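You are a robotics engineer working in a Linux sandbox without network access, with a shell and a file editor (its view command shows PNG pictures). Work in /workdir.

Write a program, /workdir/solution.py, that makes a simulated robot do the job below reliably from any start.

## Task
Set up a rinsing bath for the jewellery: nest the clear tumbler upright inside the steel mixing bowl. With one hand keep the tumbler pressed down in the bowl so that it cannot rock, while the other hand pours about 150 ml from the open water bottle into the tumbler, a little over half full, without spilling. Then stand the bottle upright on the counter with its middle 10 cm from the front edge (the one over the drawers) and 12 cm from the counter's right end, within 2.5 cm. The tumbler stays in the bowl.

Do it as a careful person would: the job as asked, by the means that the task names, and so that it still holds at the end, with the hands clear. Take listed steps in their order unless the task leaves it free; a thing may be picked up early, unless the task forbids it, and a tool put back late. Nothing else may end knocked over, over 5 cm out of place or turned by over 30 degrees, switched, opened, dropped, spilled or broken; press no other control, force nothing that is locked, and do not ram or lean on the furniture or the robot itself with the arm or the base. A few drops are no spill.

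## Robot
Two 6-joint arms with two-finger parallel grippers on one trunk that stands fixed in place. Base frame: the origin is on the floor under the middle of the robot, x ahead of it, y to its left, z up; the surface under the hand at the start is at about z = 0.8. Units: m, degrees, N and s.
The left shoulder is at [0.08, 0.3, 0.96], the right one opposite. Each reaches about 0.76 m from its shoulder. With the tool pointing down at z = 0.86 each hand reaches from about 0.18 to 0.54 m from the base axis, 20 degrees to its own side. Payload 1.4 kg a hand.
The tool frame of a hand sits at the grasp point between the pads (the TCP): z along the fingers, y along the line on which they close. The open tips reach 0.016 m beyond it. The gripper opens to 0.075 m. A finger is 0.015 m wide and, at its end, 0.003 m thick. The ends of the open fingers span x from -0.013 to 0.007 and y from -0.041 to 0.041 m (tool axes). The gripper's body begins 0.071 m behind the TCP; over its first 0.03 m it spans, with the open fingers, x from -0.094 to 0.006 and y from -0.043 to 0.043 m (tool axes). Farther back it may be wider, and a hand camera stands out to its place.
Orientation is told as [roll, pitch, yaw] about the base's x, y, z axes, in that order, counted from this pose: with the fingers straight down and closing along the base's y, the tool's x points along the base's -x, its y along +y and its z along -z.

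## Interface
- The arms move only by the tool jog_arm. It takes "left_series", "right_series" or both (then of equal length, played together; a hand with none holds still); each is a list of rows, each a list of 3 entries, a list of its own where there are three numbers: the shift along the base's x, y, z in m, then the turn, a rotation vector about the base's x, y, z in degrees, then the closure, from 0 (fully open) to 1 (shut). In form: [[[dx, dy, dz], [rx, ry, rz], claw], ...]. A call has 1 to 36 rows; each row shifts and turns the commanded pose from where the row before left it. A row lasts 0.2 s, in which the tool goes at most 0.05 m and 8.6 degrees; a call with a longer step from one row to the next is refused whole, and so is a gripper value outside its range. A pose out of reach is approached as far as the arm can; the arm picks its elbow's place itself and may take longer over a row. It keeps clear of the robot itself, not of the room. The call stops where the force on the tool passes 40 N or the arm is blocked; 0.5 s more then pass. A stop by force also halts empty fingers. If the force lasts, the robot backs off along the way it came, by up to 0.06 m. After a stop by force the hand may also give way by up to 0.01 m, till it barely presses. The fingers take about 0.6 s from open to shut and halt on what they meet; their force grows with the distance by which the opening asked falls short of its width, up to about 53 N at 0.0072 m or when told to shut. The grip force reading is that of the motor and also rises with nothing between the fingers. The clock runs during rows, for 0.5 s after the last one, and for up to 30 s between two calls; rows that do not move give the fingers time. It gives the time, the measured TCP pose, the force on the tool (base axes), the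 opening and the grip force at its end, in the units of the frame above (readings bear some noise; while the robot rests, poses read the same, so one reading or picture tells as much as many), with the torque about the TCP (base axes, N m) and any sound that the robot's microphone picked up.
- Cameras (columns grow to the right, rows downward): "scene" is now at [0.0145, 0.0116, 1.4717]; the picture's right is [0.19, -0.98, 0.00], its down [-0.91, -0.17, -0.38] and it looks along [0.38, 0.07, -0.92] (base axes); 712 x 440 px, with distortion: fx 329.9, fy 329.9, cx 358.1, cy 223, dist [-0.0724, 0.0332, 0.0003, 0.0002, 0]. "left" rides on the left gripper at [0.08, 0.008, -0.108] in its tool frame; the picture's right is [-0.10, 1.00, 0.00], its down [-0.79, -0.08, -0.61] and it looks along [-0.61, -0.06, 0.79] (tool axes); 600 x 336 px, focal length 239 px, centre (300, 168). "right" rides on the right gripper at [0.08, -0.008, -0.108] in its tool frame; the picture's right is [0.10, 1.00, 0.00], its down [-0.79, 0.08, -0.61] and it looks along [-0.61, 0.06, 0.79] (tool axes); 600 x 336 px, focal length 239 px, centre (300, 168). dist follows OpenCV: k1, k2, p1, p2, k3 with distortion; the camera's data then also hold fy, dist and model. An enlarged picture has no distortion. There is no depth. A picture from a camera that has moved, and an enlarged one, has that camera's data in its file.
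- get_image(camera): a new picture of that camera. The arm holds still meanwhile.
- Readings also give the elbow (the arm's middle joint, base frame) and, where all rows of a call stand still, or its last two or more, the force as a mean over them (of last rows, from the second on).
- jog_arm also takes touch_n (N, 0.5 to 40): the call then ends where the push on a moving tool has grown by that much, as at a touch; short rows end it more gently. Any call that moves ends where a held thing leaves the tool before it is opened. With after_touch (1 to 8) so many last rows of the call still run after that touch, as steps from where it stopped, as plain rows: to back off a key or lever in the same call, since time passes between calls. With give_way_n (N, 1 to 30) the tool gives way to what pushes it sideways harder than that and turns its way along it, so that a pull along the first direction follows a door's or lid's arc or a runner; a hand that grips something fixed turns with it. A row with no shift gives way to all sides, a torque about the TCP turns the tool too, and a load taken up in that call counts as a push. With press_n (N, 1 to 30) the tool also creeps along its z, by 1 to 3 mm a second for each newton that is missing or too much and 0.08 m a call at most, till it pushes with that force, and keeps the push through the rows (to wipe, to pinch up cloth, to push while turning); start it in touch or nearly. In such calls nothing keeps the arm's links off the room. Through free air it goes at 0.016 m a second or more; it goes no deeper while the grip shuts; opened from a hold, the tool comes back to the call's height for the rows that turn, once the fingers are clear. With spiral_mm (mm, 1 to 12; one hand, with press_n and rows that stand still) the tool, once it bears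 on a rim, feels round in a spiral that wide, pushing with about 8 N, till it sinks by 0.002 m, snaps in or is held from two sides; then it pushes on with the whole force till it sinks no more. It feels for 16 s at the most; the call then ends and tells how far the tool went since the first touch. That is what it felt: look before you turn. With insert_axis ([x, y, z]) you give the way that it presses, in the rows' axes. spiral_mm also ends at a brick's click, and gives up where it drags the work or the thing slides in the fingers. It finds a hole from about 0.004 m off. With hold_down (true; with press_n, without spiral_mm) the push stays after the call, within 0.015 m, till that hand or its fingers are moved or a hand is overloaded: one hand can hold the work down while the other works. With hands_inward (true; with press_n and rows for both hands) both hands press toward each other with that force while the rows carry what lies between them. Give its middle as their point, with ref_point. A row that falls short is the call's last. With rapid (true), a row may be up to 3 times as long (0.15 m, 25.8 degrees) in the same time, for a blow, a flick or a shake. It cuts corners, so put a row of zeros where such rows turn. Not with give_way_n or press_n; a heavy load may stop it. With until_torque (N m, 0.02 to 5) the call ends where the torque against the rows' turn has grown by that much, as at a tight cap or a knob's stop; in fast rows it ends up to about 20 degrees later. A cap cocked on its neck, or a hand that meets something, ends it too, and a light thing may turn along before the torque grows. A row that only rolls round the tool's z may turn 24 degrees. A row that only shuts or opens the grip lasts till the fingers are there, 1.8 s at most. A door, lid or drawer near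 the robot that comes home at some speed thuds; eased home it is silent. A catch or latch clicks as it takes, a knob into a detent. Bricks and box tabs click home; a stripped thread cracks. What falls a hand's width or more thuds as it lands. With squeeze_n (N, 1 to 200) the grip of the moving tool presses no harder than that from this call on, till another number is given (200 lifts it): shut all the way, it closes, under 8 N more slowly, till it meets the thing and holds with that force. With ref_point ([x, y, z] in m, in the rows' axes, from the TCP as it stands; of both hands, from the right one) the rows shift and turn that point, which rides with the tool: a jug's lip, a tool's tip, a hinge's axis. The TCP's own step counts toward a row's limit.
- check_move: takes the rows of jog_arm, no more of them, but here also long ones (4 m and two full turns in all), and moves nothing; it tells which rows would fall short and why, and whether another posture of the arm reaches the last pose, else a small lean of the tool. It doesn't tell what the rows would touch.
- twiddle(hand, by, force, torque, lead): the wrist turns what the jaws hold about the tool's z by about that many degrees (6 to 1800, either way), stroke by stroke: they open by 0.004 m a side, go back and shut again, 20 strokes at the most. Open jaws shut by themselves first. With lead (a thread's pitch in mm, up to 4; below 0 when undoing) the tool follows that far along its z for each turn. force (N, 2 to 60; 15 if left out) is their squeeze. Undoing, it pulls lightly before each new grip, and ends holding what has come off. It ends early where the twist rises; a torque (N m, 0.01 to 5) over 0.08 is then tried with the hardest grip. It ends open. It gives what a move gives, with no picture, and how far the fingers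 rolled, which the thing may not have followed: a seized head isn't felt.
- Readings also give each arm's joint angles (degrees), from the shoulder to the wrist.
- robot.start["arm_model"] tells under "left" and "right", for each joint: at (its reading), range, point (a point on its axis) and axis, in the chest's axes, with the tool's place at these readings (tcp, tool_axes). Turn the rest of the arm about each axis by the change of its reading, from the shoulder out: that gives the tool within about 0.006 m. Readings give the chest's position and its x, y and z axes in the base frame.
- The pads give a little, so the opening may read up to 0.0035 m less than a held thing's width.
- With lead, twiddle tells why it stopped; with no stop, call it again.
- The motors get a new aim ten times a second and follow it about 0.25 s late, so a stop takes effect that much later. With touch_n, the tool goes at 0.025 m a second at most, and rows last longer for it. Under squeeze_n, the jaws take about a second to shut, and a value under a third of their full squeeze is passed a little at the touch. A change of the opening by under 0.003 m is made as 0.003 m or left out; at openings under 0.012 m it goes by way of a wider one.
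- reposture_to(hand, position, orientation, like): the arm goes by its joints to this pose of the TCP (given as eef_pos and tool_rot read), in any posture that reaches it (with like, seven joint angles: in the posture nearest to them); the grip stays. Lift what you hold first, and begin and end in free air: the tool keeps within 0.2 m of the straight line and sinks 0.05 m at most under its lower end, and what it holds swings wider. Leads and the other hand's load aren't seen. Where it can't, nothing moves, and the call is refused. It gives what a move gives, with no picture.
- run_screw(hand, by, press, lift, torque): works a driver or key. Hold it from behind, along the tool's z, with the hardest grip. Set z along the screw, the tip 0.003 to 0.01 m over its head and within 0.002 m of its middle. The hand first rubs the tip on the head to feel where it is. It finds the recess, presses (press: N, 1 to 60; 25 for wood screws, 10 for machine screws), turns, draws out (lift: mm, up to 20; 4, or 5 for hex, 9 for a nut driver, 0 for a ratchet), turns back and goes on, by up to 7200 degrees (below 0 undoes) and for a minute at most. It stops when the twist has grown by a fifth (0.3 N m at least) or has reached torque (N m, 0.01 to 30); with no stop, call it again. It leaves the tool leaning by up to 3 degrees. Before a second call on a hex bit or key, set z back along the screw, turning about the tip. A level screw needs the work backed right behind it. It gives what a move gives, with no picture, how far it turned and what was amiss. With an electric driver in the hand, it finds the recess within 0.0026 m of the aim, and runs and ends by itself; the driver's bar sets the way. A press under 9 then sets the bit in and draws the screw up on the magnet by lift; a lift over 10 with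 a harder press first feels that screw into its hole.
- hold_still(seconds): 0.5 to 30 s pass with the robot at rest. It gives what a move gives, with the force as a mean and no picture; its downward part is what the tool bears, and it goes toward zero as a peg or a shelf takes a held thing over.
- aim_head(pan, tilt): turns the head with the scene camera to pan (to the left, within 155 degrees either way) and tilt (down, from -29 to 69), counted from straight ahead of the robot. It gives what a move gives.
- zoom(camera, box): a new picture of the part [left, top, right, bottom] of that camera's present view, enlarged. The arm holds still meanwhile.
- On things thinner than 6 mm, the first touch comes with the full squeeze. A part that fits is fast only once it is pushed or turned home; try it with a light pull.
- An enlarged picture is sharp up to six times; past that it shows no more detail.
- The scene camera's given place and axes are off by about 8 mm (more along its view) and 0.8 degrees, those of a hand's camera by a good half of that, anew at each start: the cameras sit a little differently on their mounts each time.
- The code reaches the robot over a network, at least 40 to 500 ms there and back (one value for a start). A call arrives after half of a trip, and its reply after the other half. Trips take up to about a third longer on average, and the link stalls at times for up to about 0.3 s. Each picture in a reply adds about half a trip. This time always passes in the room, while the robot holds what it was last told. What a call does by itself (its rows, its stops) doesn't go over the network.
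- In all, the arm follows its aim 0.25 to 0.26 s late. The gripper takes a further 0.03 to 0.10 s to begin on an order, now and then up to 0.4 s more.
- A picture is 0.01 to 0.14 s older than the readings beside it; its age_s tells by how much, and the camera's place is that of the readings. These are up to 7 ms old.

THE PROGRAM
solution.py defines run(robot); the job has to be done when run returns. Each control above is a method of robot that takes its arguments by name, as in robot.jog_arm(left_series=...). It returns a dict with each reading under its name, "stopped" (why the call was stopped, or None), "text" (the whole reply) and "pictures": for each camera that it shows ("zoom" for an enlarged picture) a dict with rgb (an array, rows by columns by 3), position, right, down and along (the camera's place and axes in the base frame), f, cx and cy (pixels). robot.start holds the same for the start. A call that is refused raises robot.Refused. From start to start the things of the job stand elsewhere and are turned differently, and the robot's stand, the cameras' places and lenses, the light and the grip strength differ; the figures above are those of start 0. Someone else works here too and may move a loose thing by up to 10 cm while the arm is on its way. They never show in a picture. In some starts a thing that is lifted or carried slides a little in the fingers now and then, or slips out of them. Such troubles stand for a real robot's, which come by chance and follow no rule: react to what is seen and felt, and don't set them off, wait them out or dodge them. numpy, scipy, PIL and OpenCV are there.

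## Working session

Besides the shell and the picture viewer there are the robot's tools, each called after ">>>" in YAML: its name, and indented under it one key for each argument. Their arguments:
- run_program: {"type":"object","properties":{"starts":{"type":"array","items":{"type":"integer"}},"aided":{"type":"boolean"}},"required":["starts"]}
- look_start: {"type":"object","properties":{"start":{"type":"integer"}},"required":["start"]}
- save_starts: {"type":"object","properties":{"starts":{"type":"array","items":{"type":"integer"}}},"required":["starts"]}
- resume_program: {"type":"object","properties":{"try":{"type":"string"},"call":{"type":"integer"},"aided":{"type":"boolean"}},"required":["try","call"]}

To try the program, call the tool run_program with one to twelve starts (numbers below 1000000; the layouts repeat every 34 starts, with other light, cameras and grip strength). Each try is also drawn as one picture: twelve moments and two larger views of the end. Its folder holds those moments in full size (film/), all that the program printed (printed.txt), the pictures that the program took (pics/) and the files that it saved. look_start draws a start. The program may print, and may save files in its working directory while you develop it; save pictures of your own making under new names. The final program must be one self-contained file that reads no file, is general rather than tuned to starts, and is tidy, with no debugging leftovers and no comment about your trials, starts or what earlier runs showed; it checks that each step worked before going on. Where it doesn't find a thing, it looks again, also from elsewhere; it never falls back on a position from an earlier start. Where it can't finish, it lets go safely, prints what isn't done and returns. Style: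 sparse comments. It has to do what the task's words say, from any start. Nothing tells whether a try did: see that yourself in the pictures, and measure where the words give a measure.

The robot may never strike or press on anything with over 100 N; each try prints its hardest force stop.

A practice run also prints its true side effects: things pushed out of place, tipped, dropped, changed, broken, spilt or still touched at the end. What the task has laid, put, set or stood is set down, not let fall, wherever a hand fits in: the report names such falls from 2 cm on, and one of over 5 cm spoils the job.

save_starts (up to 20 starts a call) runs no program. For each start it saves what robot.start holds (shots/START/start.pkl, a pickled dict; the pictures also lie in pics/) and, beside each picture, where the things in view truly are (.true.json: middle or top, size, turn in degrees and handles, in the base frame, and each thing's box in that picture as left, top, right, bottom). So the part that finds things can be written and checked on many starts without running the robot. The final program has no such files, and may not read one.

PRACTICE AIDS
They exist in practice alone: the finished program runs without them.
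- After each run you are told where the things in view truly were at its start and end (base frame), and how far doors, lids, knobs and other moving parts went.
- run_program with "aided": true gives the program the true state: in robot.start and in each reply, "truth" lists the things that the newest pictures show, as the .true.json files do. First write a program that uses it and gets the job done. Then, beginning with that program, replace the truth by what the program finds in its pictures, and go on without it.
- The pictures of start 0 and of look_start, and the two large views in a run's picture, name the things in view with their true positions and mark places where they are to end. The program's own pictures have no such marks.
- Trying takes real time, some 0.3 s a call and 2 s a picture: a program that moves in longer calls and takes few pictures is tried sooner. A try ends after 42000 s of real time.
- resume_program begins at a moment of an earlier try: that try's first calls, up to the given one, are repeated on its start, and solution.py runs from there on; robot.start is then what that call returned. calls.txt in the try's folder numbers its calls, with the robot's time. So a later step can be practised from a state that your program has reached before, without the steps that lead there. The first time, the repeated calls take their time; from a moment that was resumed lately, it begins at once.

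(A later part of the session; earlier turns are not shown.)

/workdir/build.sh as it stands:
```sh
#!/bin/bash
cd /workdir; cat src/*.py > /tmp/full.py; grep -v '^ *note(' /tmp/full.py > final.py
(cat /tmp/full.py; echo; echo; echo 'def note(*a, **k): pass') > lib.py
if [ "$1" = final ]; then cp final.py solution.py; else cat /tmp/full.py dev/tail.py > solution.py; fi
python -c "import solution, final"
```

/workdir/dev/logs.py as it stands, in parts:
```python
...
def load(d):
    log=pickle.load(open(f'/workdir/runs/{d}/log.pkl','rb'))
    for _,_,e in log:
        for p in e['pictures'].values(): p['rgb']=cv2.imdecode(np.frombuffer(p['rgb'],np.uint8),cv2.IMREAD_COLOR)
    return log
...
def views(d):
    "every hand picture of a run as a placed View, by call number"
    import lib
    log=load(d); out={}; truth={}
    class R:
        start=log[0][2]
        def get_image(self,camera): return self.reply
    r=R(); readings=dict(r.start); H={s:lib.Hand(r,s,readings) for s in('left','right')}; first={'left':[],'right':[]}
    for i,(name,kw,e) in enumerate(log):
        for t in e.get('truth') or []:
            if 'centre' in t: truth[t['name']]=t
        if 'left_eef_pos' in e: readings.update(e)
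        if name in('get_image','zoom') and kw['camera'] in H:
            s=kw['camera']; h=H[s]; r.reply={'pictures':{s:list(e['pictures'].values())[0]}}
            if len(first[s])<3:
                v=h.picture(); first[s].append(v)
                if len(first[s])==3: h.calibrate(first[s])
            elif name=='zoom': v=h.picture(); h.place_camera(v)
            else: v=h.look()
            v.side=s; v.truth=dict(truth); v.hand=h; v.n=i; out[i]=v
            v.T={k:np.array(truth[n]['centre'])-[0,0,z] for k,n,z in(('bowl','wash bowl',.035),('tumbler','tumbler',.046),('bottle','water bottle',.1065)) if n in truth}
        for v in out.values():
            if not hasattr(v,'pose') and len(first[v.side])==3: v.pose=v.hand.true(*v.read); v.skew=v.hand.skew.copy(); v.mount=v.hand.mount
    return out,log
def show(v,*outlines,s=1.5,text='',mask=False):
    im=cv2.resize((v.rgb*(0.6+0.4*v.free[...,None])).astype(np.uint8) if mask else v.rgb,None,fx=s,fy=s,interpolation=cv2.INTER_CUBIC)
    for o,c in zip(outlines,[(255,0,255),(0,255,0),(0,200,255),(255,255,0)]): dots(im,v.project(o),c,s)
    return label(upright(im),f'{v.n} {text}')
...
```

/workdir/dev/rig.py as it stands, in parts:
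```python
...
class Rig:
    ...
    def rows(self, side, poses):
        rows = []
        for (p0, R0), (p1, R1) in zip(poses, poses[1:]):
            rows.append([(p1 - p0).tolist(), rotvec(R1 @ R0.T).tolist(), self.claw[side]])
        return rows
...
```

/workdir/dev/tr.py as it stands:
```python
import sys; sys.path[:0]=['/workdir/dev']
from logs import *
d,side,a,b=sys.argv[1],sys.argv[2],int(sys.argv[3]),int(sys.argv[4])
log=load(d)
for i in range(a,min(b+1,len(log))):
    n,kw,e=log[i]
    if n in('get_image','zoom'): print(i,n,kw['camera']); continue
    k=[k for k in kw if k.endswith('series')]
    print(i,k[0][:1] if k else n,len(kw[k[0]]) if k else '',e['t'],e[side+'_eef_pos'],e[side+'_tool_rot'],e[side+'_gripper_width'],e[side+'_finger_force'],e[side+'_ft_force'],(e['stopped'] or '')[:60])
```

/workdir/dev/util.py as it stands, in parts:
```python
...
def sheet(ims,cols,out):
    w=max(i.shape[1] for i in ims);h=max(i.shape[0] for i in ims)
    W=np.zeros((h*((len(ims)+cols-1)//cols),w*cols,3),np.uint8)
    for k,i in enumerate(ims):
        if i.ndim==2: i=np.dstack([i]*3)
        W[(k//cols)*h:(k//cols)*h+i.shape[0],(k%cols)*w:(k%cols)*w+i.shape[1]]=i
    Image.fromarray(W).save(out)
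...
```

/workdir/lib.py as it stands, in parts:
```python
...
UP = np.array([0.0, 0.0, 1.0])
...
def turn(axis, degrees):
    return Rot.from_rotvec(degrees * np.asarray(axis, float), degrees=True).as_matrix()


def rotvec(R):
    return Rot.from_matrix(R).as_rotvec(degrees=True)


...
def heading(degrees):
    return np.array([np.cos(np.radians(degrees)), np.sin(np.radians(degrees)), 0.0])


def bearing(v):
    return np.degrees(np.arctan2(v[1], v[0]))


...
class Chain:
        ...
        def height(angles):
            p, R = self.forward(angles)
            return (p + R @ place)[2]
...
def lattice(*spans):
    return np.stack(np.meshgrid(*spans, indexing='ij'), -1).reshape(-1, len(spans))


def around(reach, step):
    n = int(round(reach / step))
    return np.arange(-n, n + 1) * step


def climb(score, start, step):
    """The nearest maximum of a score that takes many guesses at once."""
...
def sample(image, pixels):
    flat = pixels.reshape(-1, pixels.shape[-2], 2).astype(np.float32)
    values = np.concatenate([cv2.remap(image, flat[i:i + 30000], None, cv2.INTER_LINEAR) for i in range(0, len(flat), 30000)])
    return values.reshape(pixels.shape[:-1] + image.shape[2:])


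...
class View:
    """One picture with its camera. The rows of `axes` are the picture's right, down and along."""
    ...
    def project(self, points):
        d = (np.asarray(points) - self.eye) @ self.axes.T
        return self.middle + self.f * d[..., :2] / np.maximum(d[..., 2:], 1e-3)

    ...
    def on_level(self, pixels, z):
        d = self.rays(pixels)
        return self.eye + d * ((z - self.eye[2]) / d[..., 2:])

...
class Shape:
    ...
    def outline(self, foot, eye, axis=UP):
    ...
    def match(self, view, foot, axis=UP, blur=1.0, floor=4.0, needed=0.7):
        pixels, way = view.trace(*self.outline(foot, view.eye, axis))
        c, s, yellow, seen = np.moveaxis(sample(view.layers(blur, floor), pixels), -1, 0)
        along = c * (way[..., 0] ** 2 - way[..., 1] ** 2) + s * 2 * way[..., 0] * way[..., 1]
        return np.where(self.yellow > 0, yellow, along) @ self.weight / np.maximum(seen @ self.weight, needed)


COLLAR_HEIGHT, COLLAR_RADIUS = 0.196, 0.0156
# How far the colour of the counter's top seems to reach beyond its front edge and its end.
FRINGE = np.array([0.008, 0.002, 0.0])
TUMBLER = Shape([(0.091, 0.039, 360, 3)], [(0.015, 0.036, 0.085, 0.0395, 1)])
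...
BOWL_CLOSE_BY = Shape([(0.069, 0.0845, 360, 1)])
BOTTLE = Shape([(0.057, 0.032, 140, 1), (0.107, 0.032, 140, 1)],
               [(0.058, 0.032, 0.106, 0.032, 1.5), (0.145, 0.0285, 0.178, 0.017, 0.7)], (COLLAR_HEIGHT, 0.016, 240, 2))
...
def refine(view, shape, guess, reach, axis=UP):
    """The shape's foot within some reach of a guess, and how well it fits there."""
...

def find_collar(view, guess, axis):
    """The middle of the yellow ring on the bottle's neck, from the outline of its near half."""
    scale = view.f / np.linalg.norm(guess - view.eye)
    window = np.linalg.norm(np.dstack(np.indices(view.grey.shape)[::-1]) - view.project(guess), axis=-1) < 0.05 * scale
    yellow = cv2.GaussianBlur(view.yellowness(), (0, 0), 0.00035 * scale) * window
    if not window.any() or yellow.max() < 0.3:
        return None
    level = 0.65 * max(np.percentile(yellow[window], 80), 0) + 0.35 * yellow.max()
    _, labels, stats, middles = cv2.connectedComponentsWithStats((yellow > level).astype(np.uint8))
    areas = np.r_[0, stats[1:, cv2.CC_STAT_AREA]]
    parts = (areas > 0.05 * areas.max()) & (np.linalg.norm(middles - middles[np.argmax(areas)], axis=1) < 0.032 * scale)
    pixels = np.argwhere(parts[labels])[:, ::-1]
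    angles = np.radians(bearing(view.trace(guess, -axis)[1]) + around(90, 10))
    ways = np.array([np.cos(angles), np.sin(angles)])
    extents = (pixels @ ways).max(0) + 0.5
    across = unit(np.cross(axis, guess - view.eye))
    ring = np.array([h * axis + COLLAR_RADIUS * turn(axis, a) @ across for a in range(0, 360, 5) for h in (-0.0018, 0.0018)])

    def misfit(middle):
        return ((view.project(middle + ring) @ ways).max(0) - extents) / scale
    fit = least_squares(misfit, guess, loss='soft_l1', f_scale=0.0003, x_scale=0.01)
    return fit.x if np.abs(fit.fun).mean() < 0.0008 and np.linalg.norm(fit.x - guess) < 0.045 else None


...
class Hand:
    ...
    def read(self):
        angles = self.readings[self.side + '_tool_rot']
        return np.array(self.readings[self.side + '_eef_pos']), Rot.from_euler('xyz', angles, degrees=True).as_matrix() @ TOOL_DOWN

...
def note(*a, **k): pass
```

```bash
cd /workdir; python dev/tr.py 016_start1043 left 135 140; python - <<'E'
import sys; sys.path[:0]=['/workdir/dev','/workdir']
from logs import *; from lib import *
V,log=views('016_start1043'); ims=[]
for n,shape,f in ((29,BOWL_CLOSE_BY,[.438,-.071,.8]),(57,BOWL_CLOSE_BY,[.438,-.071,.8]),(145,TUMBLER,[.433,-.086,.804]),(165,BOTTLE,[.441,-.275,.8]),(244,BOTTLE,[.441,-.327,.8]),(248,BOTTLE,[.441,-.327,.8])):
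    v=V[n]; ims.append(show(v,shape.outline(np.array(f),v.eye)[0],s=1.1,text=str(np.round(rotvec(v.skew),1))+str(np.round((v.mount-v.hand.listed_mount)*1000))))
sheet(ims,2,'/workdir/view/a.png')
for s in('left','right'): print(s,[(n,np.round(rotvec(v.skew),1).tolist()) for n,v in V.items() if v.side==s][:14])
E
```

```text
135 l 3 288.6 [0.4231, 0.1612, 0.8988] [-5.3, -61.7, -31.2] 0.0065 50.4 [1.7, -0.5, 0.7] 
136 l 9 291.1 [0.4226, 0.1616, 0.9125] [-6.2, -61.6, -30.3] 0.0065 50.8 [-2.0, -0.1, -5.0] 
137 l 7 293.2 [0.4242, 0.1588, 0.9879] [-5.4, -62.2, -31.0] 0.0065 50.5 [-1.7, 0.7, -5.7] 
138 l 15 297.1 [0.4723, -0.0479, 0.9886] [-5.7, -64.9, -48.8] 0.0 45.8 [0.5, 0.6, -0.2] stopped in row 15 (left hand): the held thing left the tool;
139 l 4 298.5 [0.4723, -0.0479, 0.9885] [-5.7, -64.9, -48.8] 0.0 45.4 [0.0, -1.0, -0.6] 
140 l 3 300.0 [0.4722, -0.048, 0.9885] [-5.7, -64.9, -48.8] 0.03 0.0 [0.0, 1.9, 0.6] 
left [(1, [0.3, 2.8, -0.5]), (6, [0.3, 2.8, -0.5]), (8, [0.3, 2.8, -0.5]), (14, [0.4, 2.9, -0.3]), (18, [0.9, 1.7, -0.7]), (29, [0.1, 2.7, -0.2]), (41, [0.5, 2.8, -0.3]), (45, [1.0, 1.5, -0.7]), (57, [0.5, 2.9, -0.2]), (69, [0.5, 2.9, -0.2]), (73, [0.9, 1.7, -0.9]), (84, [0.2, 2.7, -0.3]), (97, [0.6, 2.9, -0.2]), (101, [1.3, 2.4, -1.3])]
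right [(2, [1.1, 4.1, -0.8]), (10, [1.1, 4.1, -0.8]), (12, [1.1, 4.1, -0.8]), (26, [1.5, 4.8, -0.5]), (39, [1.4, 5.1, -0.6]), (54, [1.4, 4.9, -0.6]), (67, [1.3, 5.0, -0.8]), (81, [1.2, 5.1, -0.8]), (95, [1.3, 4.8, -0.6]), (110, [1.2, 4.9, -0.5]), (123, [1.2, 4.9, -0.7]), (143, [1.4, 4.8, -0.6]), (162, [1.2, 4.7, -0.5]), (165, [0.6, 5.0, -0.7])]
```

View /workdir/view/a.png

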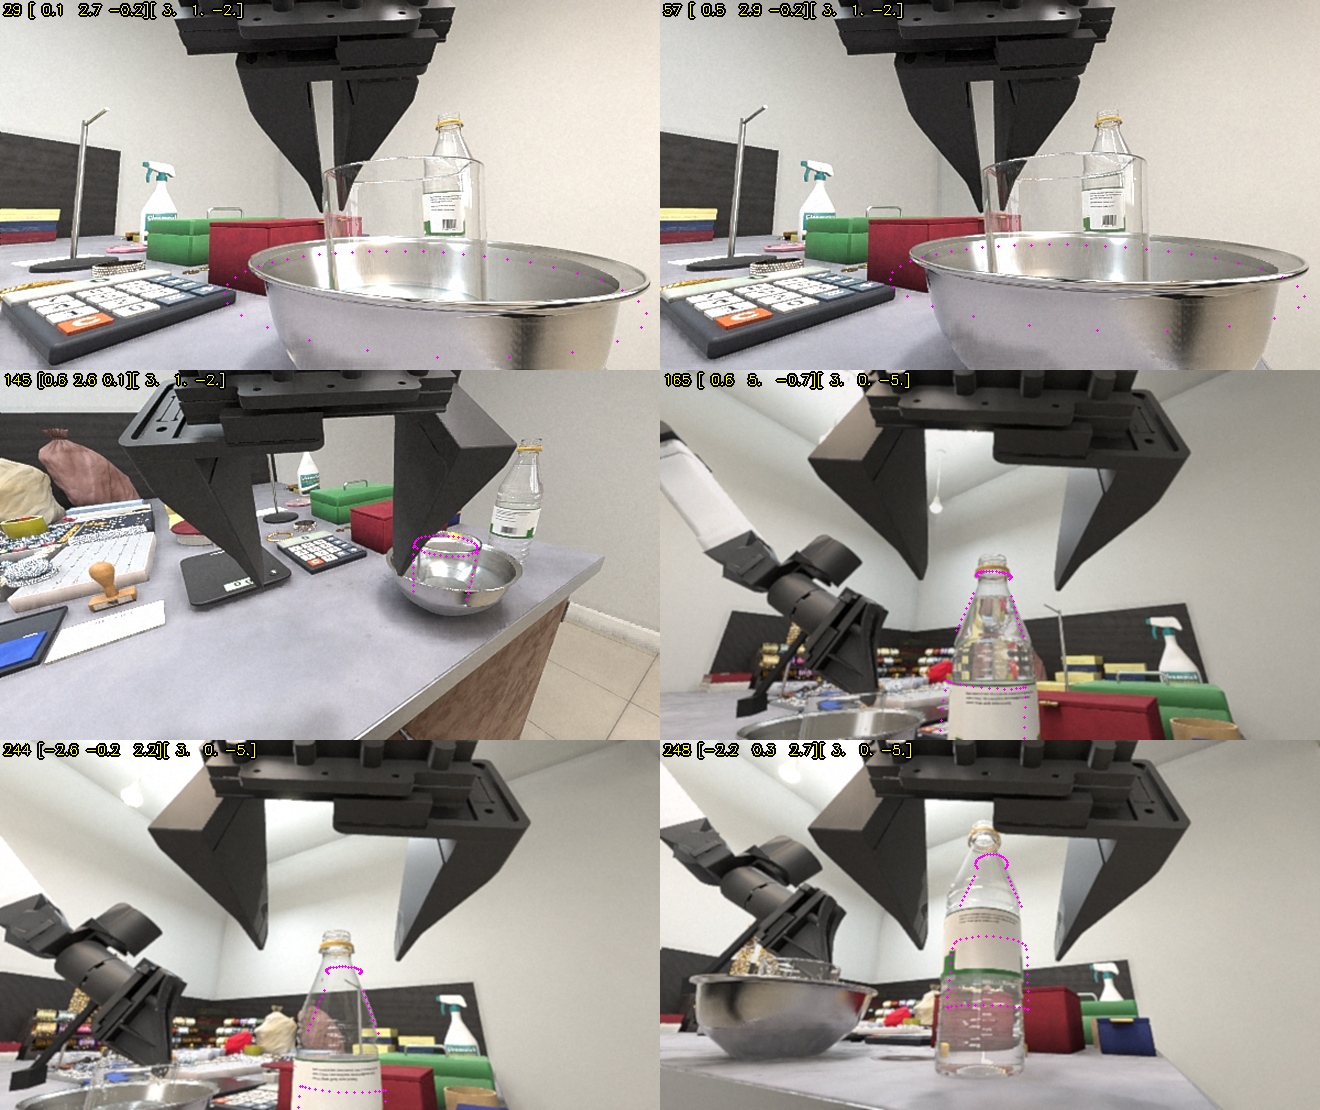

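```bash
cd /workdir; cp -r src src_v4; cat > dev/edit.py <<'E'
def edit(path, *pairs):
    s=open(path).read()
    for a,b in pairs:
        assert s.count(a)==1,(path,a,s.count(a))
        s=s.replace(a,b)
    open(path,'w').write(s)
E
python - <<'E'
import sys; sys.path[:0]=['dev']; from edit import edit
edit('src/b_see.py',
('''def find_collar(view, guess, axis):''','''def refine_leaning(view, shape, guess, reach, height):
    """As refine, for a tall thing that may show a little askew. It is placed by its point at this height."""
    axes = [turn(heading(bearing(guess - view.eye)), lean) @ UP for lean in (0, -1.5, 1.5, -3, 3)]
    fits = [(*refine(view, shape, guess + height * (UP - axis), reach, axis), axis) for axis in axes]
    foot, score, axis = max(fits, key=lambda fit: fit[1])
    return foot + height * (axis - UP), score


def find_water(view, guess):
    """The millilitres in the tumbler, from where its near wall turns darker and bluer; None if no such line shows."""
    grid = guess + lattice(*[around(0.008, 0.001)] * 3)
    rough = TUMBLER.match(view, grid, blur=4, floor=2) - 0.02 * (np.linalg.norm(grid - guess, axis=1) / 0.008) ** 2
    foot, fit = climb(lambda feet: TUMBLER.match(view, feet, blur=2.5, floor=2), grid[np.argmax(rough)], 0.0006)
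    heights, facing = np.arange(0.036, 0.076, 0.0005), bearing(view.eye - foot)
    wall = np.array([[foot + h * UP + (0.0335 + 0.04 * h) * heading(facing + a) for a in around(50, 2)] for h in heights])
    logs = sample(cv2.GaussianBlur(np.log(view.rgb.astype(np.float32) + 15), (0, 0), 1.2), view.project(wall))
    step = logs[:-6] - logs[6:]
    darker, bluer = np.median(step.mean(2), 1), 3 * np.median(step[..., 0] - step[..., 2], 1)
    k = np.argmax(np.convolve(darker + bluer, [1, 2, 3, 2, 1], 'same'))
    note('    water', fit, darker[k], bluer[k], heights[k + 3] * 1000, *(foot - guess) * 1000)
    return ML_PER_METRE * (heights[k + 3] - DRY_HEIGHT) if fit > 0.4 and min(darker[k], bluer[k]) > 0.045 else None


def find_collar(view, guess, axis):'''),
('''COLLAR_HEIGHT, COLLAR_RADIUS = 0.196, 0.0156
''','''COLLAR_HEIGHT, COLLAR_RADIUS = 0.196, 0.0156
ML_PER_METRE, DRY_HEIGHT = 3600, 0.0073
'''))
edit('dev/logs.py',("            elif name=='zoom': v=","            elif name=='zoom' or s=='right' and h.width<.07: v="))
E
./build.sh; cat > dev/lev3.py <<'E'
import sys,pickle; sys.path[:0]=['/workdir/dev','/workdir']
import lib; from lib import *
D=pickle.load(open('/tmp/levels.pkl','rb')); N=[]; lib.note=lambda t,*a:N.append(a)
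def mk(d):
    v=View.__new__(View); v.__dict__.update(d); v.maps={}; return v
for d,(w,v) in D.items():
    w,v=mk(w),mk(v); g=v.on_level(np.array(v.grey.shape[::-1])/2,.864)-.06*UP
    f0,s0=refine(w,TUMBLER,g,.012); r=find_water(v,f0); print(d,None if r is None else round(r),np.round(N[-1][:4],2))
E
cat > dev/botlean.py <<'E'
import sys,re,time; sys.path[:0]=['/workdir/dev','/workdir']
from logs import *; from lib import *
for d in sys.argv[1:]:
    V,log=views(d); rows=[]
    for l in open(f'/workdir/runs/{d}/notes.txt'):
        m=re.match(r'(\d+) confirm (\S+) (\S+) (\S+) (\S+) bottle@\[(.*)\]',l)
        if m:
            n=int(m[1]); seen=np.array(eval(m[6]))/1000; guess=seen-np.array([float(m[k]) for k in(3,4,5)])/1000
            a,s=refine(V[n],BOTTLE,guess,.014); t=time.time(); b,u=refine_leaning(V[n],BOTTLE,guess,.014,.08)
            rows.append(f'{n}: {s:.2f}>{u:.2f} {np.round(a*1000).astype(int)}>{np.round((b-a)*1000).astype(int)}'.replace('  ',' '))
    print(d,f'{time.time()-t:.1f}s',' | '.join(rows[:12]),flush=True)
E
python dev/lev3.py > /tmp/o1.txt & python dev/botlean.py 015_start1020 016_start1043 016_start1053 016_start1037 > /tmp/o2.txt; wait; cat /tmp/o1.txt /tmp/o2.txt
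```

```text
014_start15 139 [ 0.73  0.13  0.07 46.  ]
014_start2 152 [ 0.81  0.19  0.12 49.5 ]
014_start24 148 [ 0.86  0.17  0.1  48.5 ]
014_start30 165 [ 0.73  0.1   0.13 53.  ]
014_start31 161 [ 0.81  0.17  0.13 52.  ]
015_start1023 161 [ 0.68  0.11  0.09 52.  ]
015_start1024 None [1.3e-01 2.0e-02 2.0e-02 5.6e+01]
015_start1026 166 [ 0.68  0.17  0.12 53.5 ]
015_start1027 154 [ 0.72  0.17  0.11 50.  ]
015_start1028 152 [ 0.65  0.12  0.15 49.5 ]
015_start1029 159 [ 0.64  0.19  0.13 51.5 ]
015_start1030 161 [ 0.61  0.14  0.09 52.  ]
015_start1032 181 [ 0.62  0.11  0.12 57.5 ]
015_start1033 157 [ 0.67  0.17  0.16 51.  ]
015_start1036 154 [ 0.68  0.2   0.2  50.  ]
016_start1037 166 [ 0.65  0.2   0.17 53.5 ]
016_start1038 156 [ 0.76  0.21  0.09 50.5 ]
016_start1039 145 [ 0.7   0.13  0.13 47.5 ]
016_start1040 188 [ 0.74  0.19  0.16 59.5 ]
016_start1042 166 [ 0.64  0.15  0.18 53.5 ]
016_start1043 150 [ 0.72  0.16  0.2  49.  ]
016_start1046 175 [ 0.62  0.16  0.15 56.  ]
016_start1047 165 [ 0.76  0.14  0.17 53.  ]
016_start1048 163 [ 0.73  0.14  0.14 52.5 ]
016_start1049 161 [ 0.71  0.12  0.14 52.  ]
016_start1052 172 [ 0.74  0.15  0.13 55.  ]
016_start1053 139 [ 0.62  0.15  0.13 46.  ]
015_start1020 0.4s 50: 0.35>0.42 [ 378 -198 812]>[2 2 1]
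016_start1043 0.3s 165: 0.33>0.47 [ 438 -285 803]>[-1 -2 -1] | 172: 0.34>0.47 [ 438 -285 803]>[ 0 -2 -1] | 179: 0.36>0.47 [ 436 -285 804]>[ 1 -1 -1] | 181: 0.46>0.53 [ 436 -276 810]>[1 0 0] | 183: 0.58>0.58 [ 434 -278 815]>[0 0 0] | 244: 0.40>0.51 [ 431 -340 802]>[7 1 2] | 248: 0.38>0.48 [ 435 -328 807]>[1 1 2] | 255: 0.42>0.52 [ 431 -340 804]>[5 1 1] | 257: 0.37>0.48 [ 439 -326 807]>[-1 -1 2] | 259: 0.49>0.60 [ 436 -326 812]>[-1 -1 0] | 276: 0.39>0.50 [ 425 -334 805]>[ 0 -1 -1] | 278: 0.37>0.46 [ 438 -322 814]>[-8 -4 -5]
016_start1053 0.3s 49: 0.48>0.50 [ 433 -180 803]>[-1 -1 0] | 52: 0.48>0.48 [ 434 -180 805]>[-2 -2 0] | 54: 0.57>0.57 [ 431 -181 804]>[0 0 0]
016_start1037 0.3s 49: 0.62>0.62 [ 490 -287 801]>[0 0 0] | 51: 0.53>0.53 [ 500 -287 804]>[-5 2 -2] | 54: 0.64>0.64 [ 491 -288 802]>[0 0 0] | 69: 0.64>0.64 [ 483 -282 799]>[0 0 0] | 71: 0.60>0.60 [ 491 -279 803]>[0 0 0] | 74: 0.69>0.69 [ 484 -281 803]>[0 0 0]
```

```bash
cd /workdir; ls; wc -l src/*.py; cat build.sh; cat src/d_job.py
```

```text
build.sh
dev
final.py
lib.py
pics
runs
shots
solution.py
src
src_v1
src_v2
src_v3
src_v4
start0
view
   91 src/a_kin.py
  356 src/b_see.py
  254 src/c_arm.py
  510 src/d_job.py
 1211 total
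#!/bin/bash
cd /workdir; cat src/*.py > /tmp/full.py; grep -v '^ *note(' /tmp/full.py > final.py
(cat /tmp/full.py; echo; echo; echo 'def note(*a, **k): pass') > lib.py
if [ "$1" = final ]; then cp final.py solution.py; else cat /tmp/full.py dev/tail.py > solution.py; fi
python -c "import solution, final"


class Job:
    LOOKOUTS = {'left': [(0.30, 0.22, CLEAR, -5, 18), (0.46, 0.2, 1.06, -10, 27),
                         (0.36, 0.36, CLEAR, 5, 22), (0.34, 0.13, CLEAR, -30, 22)],
                'right': [(0.43, -0.2, 1.08, 8, 26), (0.26, -0.24, CLEAR, 5, 18),
                          (0.36, -0.37, CLEAR, -5, 22), (0.34, -0.15, CLEAR, 28, 22)]}
    # Shape, the score of a clear sighting, and the stretch of the counter (in y) to search.
    THINGS = {'bowl': (BOWL, 0.58, (-0.3, 0.35)), 'tumbler': (TUMBLER, 0.54, (-0.2, 0.5)), 'bottle': (BOTTLE, 0.44, (-0.5, 0.1))}
    TUMBLER_HEIGHT, TUMBLER_WEIGHT, BOWL_FLOOR, PRESS, CARRY = 0.092, 2.4, 0.004, 7.0, 0.09
    WALL, BELLY = (0.002, 0.016), (0.054, 0.068)
    GRASP_HEIGHT, GRASP_LEAN, SQUEEZE, SKIM = 0.08, 72, 30, 0.025
    WANTED, ML_PER_NEWTON, ML_PER_DEGREE, FIRST_TILT, LAST_TILT = 150, 93, 22, 80, 96
    # For each tilt of the bottle, how far its lip stays behind and above the middle of the tumbler's rim.
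    POUR = np.array([(0, 0.16, 0.18), (20, 0.11, 0.15), (38, 0.065, 0.112), (50, 0.02, 0.082), (60, 0.012, 0.058),
                     (70, 0.01, 0.038), (80, 0.009, 0.026), (90, 0.009, 0.022)])
    POUR_HEADING, POUR_TWIST = 99, -53
    SPOT = np.array([0.10, 0.12, 0.0])

    def __init__(self, robot):
        self.robot, self.readings = robot, dict(robot.start)
        self.left, self.right = (Hand(robot, side, self.readings) for side in ('left', 'right'))
        self.left.other, self.right.other = self.right, self.left
        self.strictness, self.lean, self.pressed_at, self.bottle_weight = 1.0, 60, None, 4.3
        self.bowl = self.tumbler = self.bottle = self.corner = self.goal = None
        self.label = self.slip = self.tilt = self.rim = self.offset = None
        self.scale = self.tare = self.steepest = None

    def persist(self, step, tries=10):
        """Each step starts from whatever state the hands are in, so it can simply be tried again."""
        for k in range(tries):
            self.strictness = max(1 - 0.07 * k, 0.8)
            try:
                return step()
            except (Stuck, self.robot.Refused) as trouble:
                if k == tries - 1:
                    raise
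                print(f'{trouble}; trying again')
                note(f'RETRY {trouble}')

    # Finding things

    def lookout(self, hand, k):
        x, y, z, azimuth, lean = self.LOOKOUTS[hand.side][k]
        hand.sweep((np.array([x, y, z]), attitude(azimuth, lean)))

    def more_views(self, hand, views):
        """The given views first, then with one more from each lookout in turn."""
        views = list(views)
        yield views
        for k in (1, 2, 3, 0):
            hand.rise(1.04)
            self.lookout(hand, k)
            views.append(hand.look())
            yield views

    def taken_up(self, name):
        """The ring (middle, inner and outer radius) in which the bowl leaves no room for a thing."""
        return None if name == 'bowl' else (self.bowl, 0.02 if name == 'tumbler' else 0, 0.1)

    def find(self, name, hand, views):
        shape, clear, (right, left) = self.THINGS[name]
        for views in self.more_views(hand, views):
            foot, score = search(views, shape, (0.3, right), (0.76, left), self.taken_up(name))
            note('find', len(views), score, **{name: foot})
            if score > clear * self.strictness:
                return foot
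        raise Stuck(f'the {name} is not to be seen')

    def find_again(self, name, hand, view, last):
        """A thing at its last place, near it, or anywhere."""
        shape, clear, _ = self.THINGS[name]
        foot, score = refine(view, shape, last, 0.016)
        note('again', score, **{name: foot})
        if score < clear + 0.05:
            moved = search([view], shape, last[:2] - 0.12, last[:2] + 0.12, self.taken_up(name))
            foot, score = max((foot, score), moved, key=lambda fit: fit[1])
            note('wider', score, **{name: foot})
        return foot if score > clear * self.strictness else self.find(name, hand, [view])

    def confirm(self, name, view, shape, expected, clear):
        foot, score = refine(view, shape, expected, 0.014)
        note('confirm', score, *(foot - expected) * 1000, **{name: foot})
        if score < clear * self.strictness or apart(foot, expected) > 0.022:
            raise Stuck(f'the {name} is not where it was seen')
        return foot

    def survey(self):
        views = {hand: [hand.picture()] for hand in (self.left, self.right)}
        for hand in views:
            hand.rise(CLEAR)
        for hand in views:
            for k in range(2):
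                self.lookout(hand, k)
                views[hand].append(hand.picture())
            hand.calibrate(views[hand])
        left, right = views[self.left][1:], views[self.right][1:]
        self.bowl = self.find('bowl', self.right, left + right)
        self.tumbler = self.find('tumbler', self.left, left + right)
        self.bottle = self.find('bottle', self.right, right)
        for views in self.more_views(self.right, right):
            self.corner = find_corner(views, self.bowl)
            note('corner', corner=self.corner)
            if self.corner is not None:
                return
        raise Stuck("the counter's corner is not to be seen")

    # The left hand and the tumbler

    def pinch(self, foot, above=0.0, roll=4, inward=0.0):
        """The left hand's pose on the tumbler's rim, rolled to suit its tapering wall, its camera clear of the bowl."""
        for extra in (-10, -20, 0, -30, 10, -40, 20):
            azimuth = bearing(foot - self.left.chain.base) + extra
            rim = foot + (self.TUMBLER_HEIGHT - 0.005) * UP + (0.0355 - inward) * heading(azimuth + 90)
            R = turn(heading(azimuth), -roll) @ attitude(azimuth, self.lean)
            clear = apart(rim + R @ self.left.mount, self.bowl) > 0.115
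            if clear and self.left.reaches([(rim, R), (rim + self.CARRY * UP, R)], 2):
                return rim + above * UP, R
        raise Stuck('the left hand cannot reach the tumbler or the bowl')

    def choose_lean(self):
        for self.lean in range(60, 75):
            with contextlib.suppress(Stuck):
                if all(self.left.reaches([self.pinch(foot, self.CARRY + 0.01)]) for foot in (self.tumbler, self.bowl)):
                    return

    def sight_bowl(self):
        """Find the bowl from the right hand, and tell whether it has stayed where it was."""
        last = self.bowl
        self.bowl = self.find_again('bowl', self.right, self.right.watch(last), last)
        return apart(self.bowl, last) < 0.015

    def sight_tumbler(self):
        """Find the tumbler from close by, and tell whether it stands in the middle of the bowl."""
        for _ in range(3):
            last = self.tumbler
            view = self.left.face(last + 0.06 * UP, 0.25, 30)
            self.tumbler = self.find_again('tumbler', self.left, view, last)
            if apart(self.tumbler, last) < 0.03:
                break
        if apart(self.tumbler, self.bowl) > 0.05:
            return False
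        self.bowl = self.confirm('bowl', view, BOWL_CLOSE_BY, self.bowl, 0.45)
        note('nested', *(self.tumbler - self.bowl) * 1000)
        return apart(self.tumbler, self.bowl) < 0.018

    def pinch_tumbler(self, **how):
        hand = self.left
        self.choose_lean()
        hand.sweep(self.pinch(self.tumbler, 0.06, **how))
        hand.grip(0.04)
        hand.go(self.pinch(self.tumbler, 0.045, **how), 0.004)
        self.tumbler = self.confirm('tumbler', hand.look(), TUMBLER, self.tumbler, 0.52)
        hand.go(self.pinch(self.tumbler, 0.025, **how), 0.003)
        if hand.go(self.pinch(self.tumbler, **how), speed=0.03) > 0.008:
            raise Stuck("the fingers did not get down over the tumbler's rim")
        hand.grip(0, squeeze_n=self.SQUEEZE)
        note('pinched', hand.width * 1000, tumbler=self.tumbler, look=hand)
        if not hand.holds(*self.WALL):
            raise Stuck("the fingers missed the tumbler's rim")

    def carry_tumbler(self):
        hand = self.left
        p, R = hand.pose()
        hand.load_at = R.T @ (self.tumbler + 0.04 * UP - p)
        hand.line((p + 0.015 * UP, R), speed=0.012, weight=self.TUMBLER_WEIGHT)
        hand.line(self.pinch(self.tumbler, self.CARRY))
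        hand.weight = hand.heft()
        note('heft', hand.weight, hand.width * 1000, look=hand)
        if hand.weight < 1 or not hand.holds(*self.WALL):
            raise Stuck('the tumbler did not come up')
        for _ in range(4):
            hand.go(self.pinch(self.bowl, self.CARRY), 0.004)
            if self.sight_bowl():
                break
        else:
            raise Stuck('the bowl does not stay in place')
        hand.go(self.pinch(self.bowl, 0.035), 0.003, speed=0.04)
        self.bowl = self.confirm('bowl', hand.look(), BOWL_CLOSE_BY, self.bowl, 0.52)
        self.tumbler = self.bowl + self.BOWL_FLOOR * UP
        self.lower_tumbler()

    def lower_tumbler(self):
        self.left.go(self.pinch(self.tumbler, 0.012), speed=0.03)
        note('over', tumbler=self.tumbler + 0.012 * UP, look=self.left)
        self.left.line(self.pinch(self.tumbler), speed=0.005, weight=-0.5)
        note('seated', *(self.left.pose()[0] - self.pinch(self.tumbler)[0]) * 1000, tumbler=self.tumbler, look=self.left)

    def free_left(self):
        """Put back what the left hand carries, let go and lift the fingers off the rim."""
        hand, self.pressed_at = self.left, None
        if not hand.holds(*self.WALL):
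            hand.weight = 0.0
        elif hand.weight > 0:
            if apart(hand.pose()[0], self.tumbler) > 0.06:
                hand.rise(self.pinch(self.tumbler, self.CARRY)[0][2])
                hand.line(self.pinch(self.tumbler, self.CARRY))
            self.lower_tumbler()
        if hand.claw == 1:
            hand.bear(0.0)
            hand.grip(0.03)
        p, R = hand.pose()
        if p[2] < 0.945:
            hand.line((p + (0.955 - p[2]) * UP, R), speed=0.04)
        if hand.claw > 0:
            hand.grip(hand.OPEN)

    def nest(self):
        for _ in range(3):
            self.free_left()
            if self.strictness < 1:
                self.sight_bowl()
            if self.sight_tumbler():
                return
            self.pinch_tumbler()
            self.carry_tumbler()
        raise Stuck('the tumbler does not stand in the middle of the bowl')

    def press(self):
        """Hold the tumbler down by its rim, a little toward its middle so that the push keeps it flat."""
        hand = self.left
        if not self.on_rim():
            self.nest()
            self.pinch_tumbler(roll=0, inward=0.001)
            self.pressed_at, hand.load_at = hand.pose()[0], np.zeros(3)
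        hand.bear(-self.PRESS)
        note('pressed', *(hand.pose()[0] - self.pressed_at) * 1000, *self.readings['left_ft_force'], tumbler=self.tumbler, look=hand)
        if not self.pressing():
            raise Stuck('the tumbler gave way under the press')

    def on_rim(self):
        hand = self.left
        return self.pressed_at is not None and hand.holds(*self.WALL) and np.linalg.norm(hand.pose()[0] - self.pressed_at) < 0.01

    def pressing(self):
        return self.on_rim() and self.left.weight < 0

    # The right hand and the bottle

    def clasp(self, foot, azimuth, back=0.0, above=0.0):
        return foot + (self.GRASP_HEIGHT + above) * UP - back * heading(azimuth), attitude(azimuth, self.GRASP_LEAN)

    def approach_azimuth(self, foot):
        """From where the right hand can come at a bottle that stands here."""
        for extra in list(range(0, 70, 5)) + list(range(-5, -70, -5)):
            azimuth = bearing(foot - self.right.chain.base) + extra
            poses = [self.clasp(foot, azimuth, back, above) for back, above in ((0, 0), (0.08, 0), (0.1, 0.1))]
            if self.right.reaches(poses, 5) and all(apart(foot - back * heading(azimuth), self.bowl) > 0.125 for back in (0.05, 0.1)):
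                return azimuth
        raise Stuck('the right hand cannot get at the bottle or its place')

    def sight_bottle(self):
        """Find the bottle, and tell the way from there to its place."""
        for _ in range(3):
            last = self.bottle
            view = self.right.watch(last)
            self.bottle = self.find_again('bottle', self.right, view, last)
            if apart(self.bottle, last) < 0.03:
                break
        corner = find_corner([view], self.bowl)
        note('corner', corner=corner)
        if corner is None or apart(corner, self.corner) > 0.03:
            corner = self.corner
        return (corner + self.SPOT - self.bottle) * [1, 1, 0]

    def take_bottle(self, way):
        hand = self.right
        azimuth = self.approach_azimuth(self.bottle)
        hand.sweep(self.clasp(self.bottle, azimuth, 0.1, 0.1))
        for back, above in ((0.1, 0.1), (0.07, 0), (0.035, 0)):
            hand.go(self.clasp(self.bottle, azimuth, back, above), 0.01 if above else 0.002, speed=0.06)
            self.bottle = self.confirm('bottle', hand.look(), BOTTLE, self.bottle, 0.38)
        if hand.go(self.clasp(self.bottle, azimuth), speed=0.04) > 0.008:
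            raise Stuck('the fingers did not get round the bottle')
        hand.grip(0, squeeze_n=self.SQUEEZE)
        if not hand.holds(*self.BELLY):
            raise Stuck('the fingers missed the bottle')
        p, R = hand.pose()
        self.goal = self.bottle + way
        middle = R.T @ (self.bottle + self.GRASP_HEIGHT * UP - p) * [1, 0, 1]
        self.label = Label(hand.own_view(), middle - self.GRASP_HEIGHT * R.T @ UP, R.T @ turn(UP, azimuth))
        self.adopt(np.zeros(5))
        hand.line((p + 0.022 * UP, R), speed=0.01, weight=self.bottle_weight)
        note('taken', hand.width * 1000, hand.heft(), bottle=self.bottle + hand.pose()[0] - p)
        if not self.hanging():
            raise Stuck('the bottle did not come up')
        hand.weight = hand.heft()

    def adopt(self, slip):
        self.slip = slip
        foot, frame = self.label.hold(slip)
        self.right.load_at = foot + 0.07 * frame[:, 2]

    def new_slip(self):
        """The bottle's slip in the fingers if it has changed, else None."""
        slip = self.label.track(self.right.own_view(), self.slip)
        if slip is None or not self.right.holds(*self.BELLY):
            raise Stuck('the bottle has left its place in the fingers')
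        return slip if np.any(np.abs(slip - self.slip)[:3] > [0.002, 0.002, 1]) else None

    def hanging(self):
        """Take note of a slip, and tell whether the bottle still hangs clear of the counter."""
        slip = self.new_slip()
        if slip is not None:
            self.adopt(slip)
        room = self.bottle_pose()[0][2] - 0.032 * np.sin(np.radians(self.true_tilt())) - self.goal[2]
        note('    room', room * 1000, self.right.heft(), self.right.weight)
        return room > (0.02 if self.right.lightened() else 0.004)

    def bottle_pose(self, slip=None):
        (p, R), (foot, frame) = self.right.pose(), self.label.hold(self.slip if slip is None else slip)
        return p + R @ foot, R @ frame

    def holding(self, foot, axes, slip=None):
        """The right hand's pose that gives the bottle this foot and these axes."""
        foot_in_hand, frame = self.label.hold(self.slip if slip is None else slip)
        R = axes @ frame.T
        return foot - R @ foot_in_hand, R

    def carry_bottle(self, pose):
        """The open bottle goes round the bowl, low over the counter."""
        hand, start = self.right, self.right.pose()
        if apart(start[0], pose[0]) > 0.04:
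            z = start[0][2] + self.goal[2] + self.SKIM - self.bottle_pose()[0][2]
            ends = [(p + (z - p[2]) * UP, R) for p, R in (start, pose)]
            berth = min(apart(p, self.bowl) for p, _ in ends)
            path = [(p + max(berth - apart(p, self.bowl), 0) * heading(bearing(p - self.bowl)), R) for p, R in glide(*ends, 0.04, 12)]
            pieces = [glide(start, ends[0], 0.03, 12)] + [path[k:k + 3] for k in range(0, len(path), 3)]
            for piece in pieces:
                hand.follow([hand.joints(hand.nearest(*step)) for step in piece])
                note('      piece', hand.heft(), hand.weight, *(hand.pose()[0] - piece[-1][0]) * 1000)
                if hand.lightened() and not self.hanging():
                    raise Stuck('the bottle has slid down onto the counter')
        hand.go(pose, speed=0.03)

    def lower_bottle(self):
        """Stand the bottle upright on the counter below it."""
        hand, (foot, axes) = self.right, self.bottle_pose()
        self.bottle = np.r_[foot[:2], self.goal[2]]
        upright = turn(heading(bearing(axes[:, 2]) - 90), self.true_tilt()) @ axes
        note('over', self.true_tilt(), bottle=foot, look=hand)
        hand.line(hand.nearest(*self.holding(self.bottle, upright)), speed=0.004, spin=4, weight=0.0)
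        note('down', *(self.bottle_pose()[0] - self.bottle) * 1000, self.true_tilt(), bottle=self.bottle, look=hand)

    def free_right(self):
        """Stand the bottle at its place, or where it is if it has slid down; then let go and draw back."""
        hand = self.right
        if not hand.holds(*self.BELLY):
            hand.weight = 0.0
        elif hand.weight > 0:
            if self.tilt:
                self.tip(0, 15)
            axes = turn(UP, self.approach_azimuth(self.goal))
            for above in (self.SKIM, 0.015):
                hangs = not hand.lightened()
                with contextlib.suppress(Stuck):
                    hangs = self.hanging()
                if not hangs:
                    break
                self.carry_bottle(hand.nearest(*self.holding(self.goal + above * UP, axes)))
            self.lower_bottle()
        self.tilt = None
        if hand.claw > 0:
            hand.grip(hand.OPEN)
        p, R = hand.pose()
        if p[2] < 1.03:
            for back in np.arange(0.07, 0, -0.01):
                pose = p - back * heading(bearing(R[:, 2])) + 0.02 * UP, R
                if hand.reaches([pose]):
                    hand.line(pose, speed=0.04)
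                    break
            hand.rise(CLEAR)

    def pouring(self, tilt, shift=0.0, slip=None):
        """The right hand's pose with the bottle tipped this far toward the tumbler."""
        back, above = (np.interp(tilt, self.POUR[:, 0], self.POUR[:, k]) for k in (1, 2))
        axes = turn(UP, self.POUR_HEADING) @ turn([0, 1, 0], tilt)
        lip = self.rim - self.offset + above * UP - back * heading(self.POUR_HEADING) + shift
        return self.holding(lip - axes @ [0.012, 0, 0.213], axes @ turn(UP, self.POUR_TWIST), slip)

    def tip(self, tilt, rate, weight=None):
        hand, steps = self.right, eased(4 + int(abs(tilt - self.tilt) / rate / 0.2))
        astray = hand.joints() - hand.joints(self.pouring(self.tilt))
        path = [hand.joints(self.pouring(self.tilt + u * (tilt - self.tilt))) + (1 - u) * astray for u in steps]
        try:
            hand.follow(path, weight)
        except Stuck:
            tilt = min(self.true_tilt(), max(tilt, self.tilt))
            raise
        finally:
            self.tilt = tilt

    def true_tilt(self, slip=None):
        return np.degrees(np.arccos(np.clip(self.bottle_pose(slip)[1][2, 2], -1, 1)))

    def follow_slip(self, top, limits=(0.021, 0.012, 10)):
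        """Make up for a slip of the bottle, as far as that leaves room to pour."""
        slip = self.new_slip()
        if np.any(np.abs(self.slip if slip is None else slip)[:3] > limits):
            raise Stuck('the bottle has slid too far in the fingers')
        if not self.right.reaches([self.pouring(tilt, slip=slip) for tilt in np.linspace(self.tilt, top, 8)], 0):
            raise Stuck('the bottle cannot be tipped with this grip')
        if slip is not None:
            self.adopt(slip)
            self.right.line(self.pouring(self.tilt), speed=0.02, spin=5)

    def align(self):
        """Show the bottle's collar to the left hand's camera, which tells where it truly is beside the tumbler."""
        aside = -0.025 * heading(bearing(self.left.pose()[1][:, 2]) + 90) - 0.02 * heading(self.POUR_HEADING)
        self.tip(30, 15)
        for self.tilt, away in ((40, 1.5), (40, 1.5), (45, 1.8), (36, 1.8), (42, 1), (40, 2.2)):
            self.right.go(self.pouring(self.tilt, away * aside), 0.003)
            foot, axes = self.bottle_pose()
            axis = axes[:, 2]
            reckoned = foot + COLLAR_HEIGHT * axis
            view = self.left.look()
            guess = find_collar(view, reckoned + self.offset, axis)
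            guess = reckoned + self.offset if guess is None else guess
            seen = find_collar(self.left.close_up(view, guess, 0.03), guess, axis)
            note('ring', ring=(seen, self.rim, reckoned, axis))
            if seen is not None and np.linalg.norm(seen - reckoned) < 0.045:
                change, self.offset = seen - reckoned - self.offset, seen - reckoned
                if np.linalg.norm(change) < 0.008:
                    return
        raise Stuck("the bottle's mouth could not be lined up with the tumbler")

    def pour_once(self, top, expected):
        hand = self.right
        self.align()
        self.tip(60, 8)
        self.follow_slip(top)
        if not self.pressing():
            raise Stuck('the tumbler is no longer held down')
        self.tip(top - 8, 4)
        self.follow_slip(top)
        self.tip(top, 2, hand.weight - expected / self.ML_PER_NEWTON)
        note('top', top, self.true_tilt(), *self.readings['left_ft_force'], top=self)
        self.readings.update(self.robot.hold_still(seconds=3))
        self.steepest = max(top + self.true_tilt(self.new_slip()) - self.true_tilt(), self.steepest or 0)
        note('held', self.true_tilt(), self.steepest, tumbler=self.tumbler)
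        self.tip(45, 12)
        self.tip(0, 15)

    def pour(self):
        """Pour in portions, weighing the bottle in between, until the tumbler has its amount."""
        hand = self.right
        self.free_right()
        if not self.pressing():
            self.press()
        self.take_bottle(self.sight_bottle())
        if self.steepest is not None:
            self.steepest -= 0.7
        p, R = self.left.pose()
        self.rim, self.offset = p - 0.0355 * heading(bearing(R[:, 2]) + 90) + 0.005 * UP, np.zeros(3)
        self.carry_bottle(self.pouring(0))
        self.tilt = 0
        for _ in range(8):
            self.follow_slip(self.FIRST_TILT, (0.012, 0.008, 8))
            if self.scale is None or apart(hand.chain.forward(self.scale)[0], hand.pose()[0]) > 0.06:
                self.scale = hand.chain.inverse(*hand.aim)
            self.bottle_weight = hand.weigh(self.scale)
            load = self.bottle_weight * self.ML_PER_NEWTON
            if self.tare is None:
                self.tare = load
            missing = self.WANTED - (self.tare - load)
            note('POURED', self.tare - load, level=self)
            if missing < 11:
                return print(f'Poured about {self.tare - load:.0f} ml.')
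            portion = missing if missing < 50 else 0.8 * missing
            top = self.FIRST_TILT if self.steepest is None else self.steepest + portion / self.ML_PER_DEGREE
            if top > self.LAST_TILT:
                break
            self.pour_once(top, portion)
        raise Stuck('not enough water comes out of the bottle')

    def stand_bottle(self):
        for tolerance in (0.012, 0.016, 0.02):
            self.free_right()
            way = self.sight_bottle()
            note('STOOD', *way * 1000)
            if np.linalg.norm(way) < tolerance:
                return
            self.take_bottle(way)
        raise Stuck('the bottle does not stand at its place')

    def let_go(self):
        self.free_left()
        self.confirm('tumbler', self.left.face(self.tumbler + 0.06 * UP, 0.22, 30), TUMBLER, self.tumbler, 0.45)
        note('end', fill=self)
        self.left.rise(1.04)
        self.lookout(self.left, 0)


def run(robot):
    job = Job(robot)
    steps = [('finding the things', job.survey),
             ('nesting the tumbler in the bowl and holding it down', job.press),
             ('pouring 150 ml into the tumbler', job.pour),
             ('standing the bottle at its place', job.stand_bottle),
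             ('checking that the tumbler stays in the bowl', job.let_go)]
    try:
        while steps:
            job.persist(steps[0][1])
            steps.pop(0)
        print('Done.')
    except (Stuck, robot.Refused) as trouble:
        for release in (job.free_right, job.free_left, lambda: job.left.rise(CLEAR)):
            with contextlib.suppress(Stuck, robot.Refused):
                job.persist(release, 2)
        print(f'Gave up: {trouble}. Not done: {"; ".join(name for name, _ in steps)}.')
```

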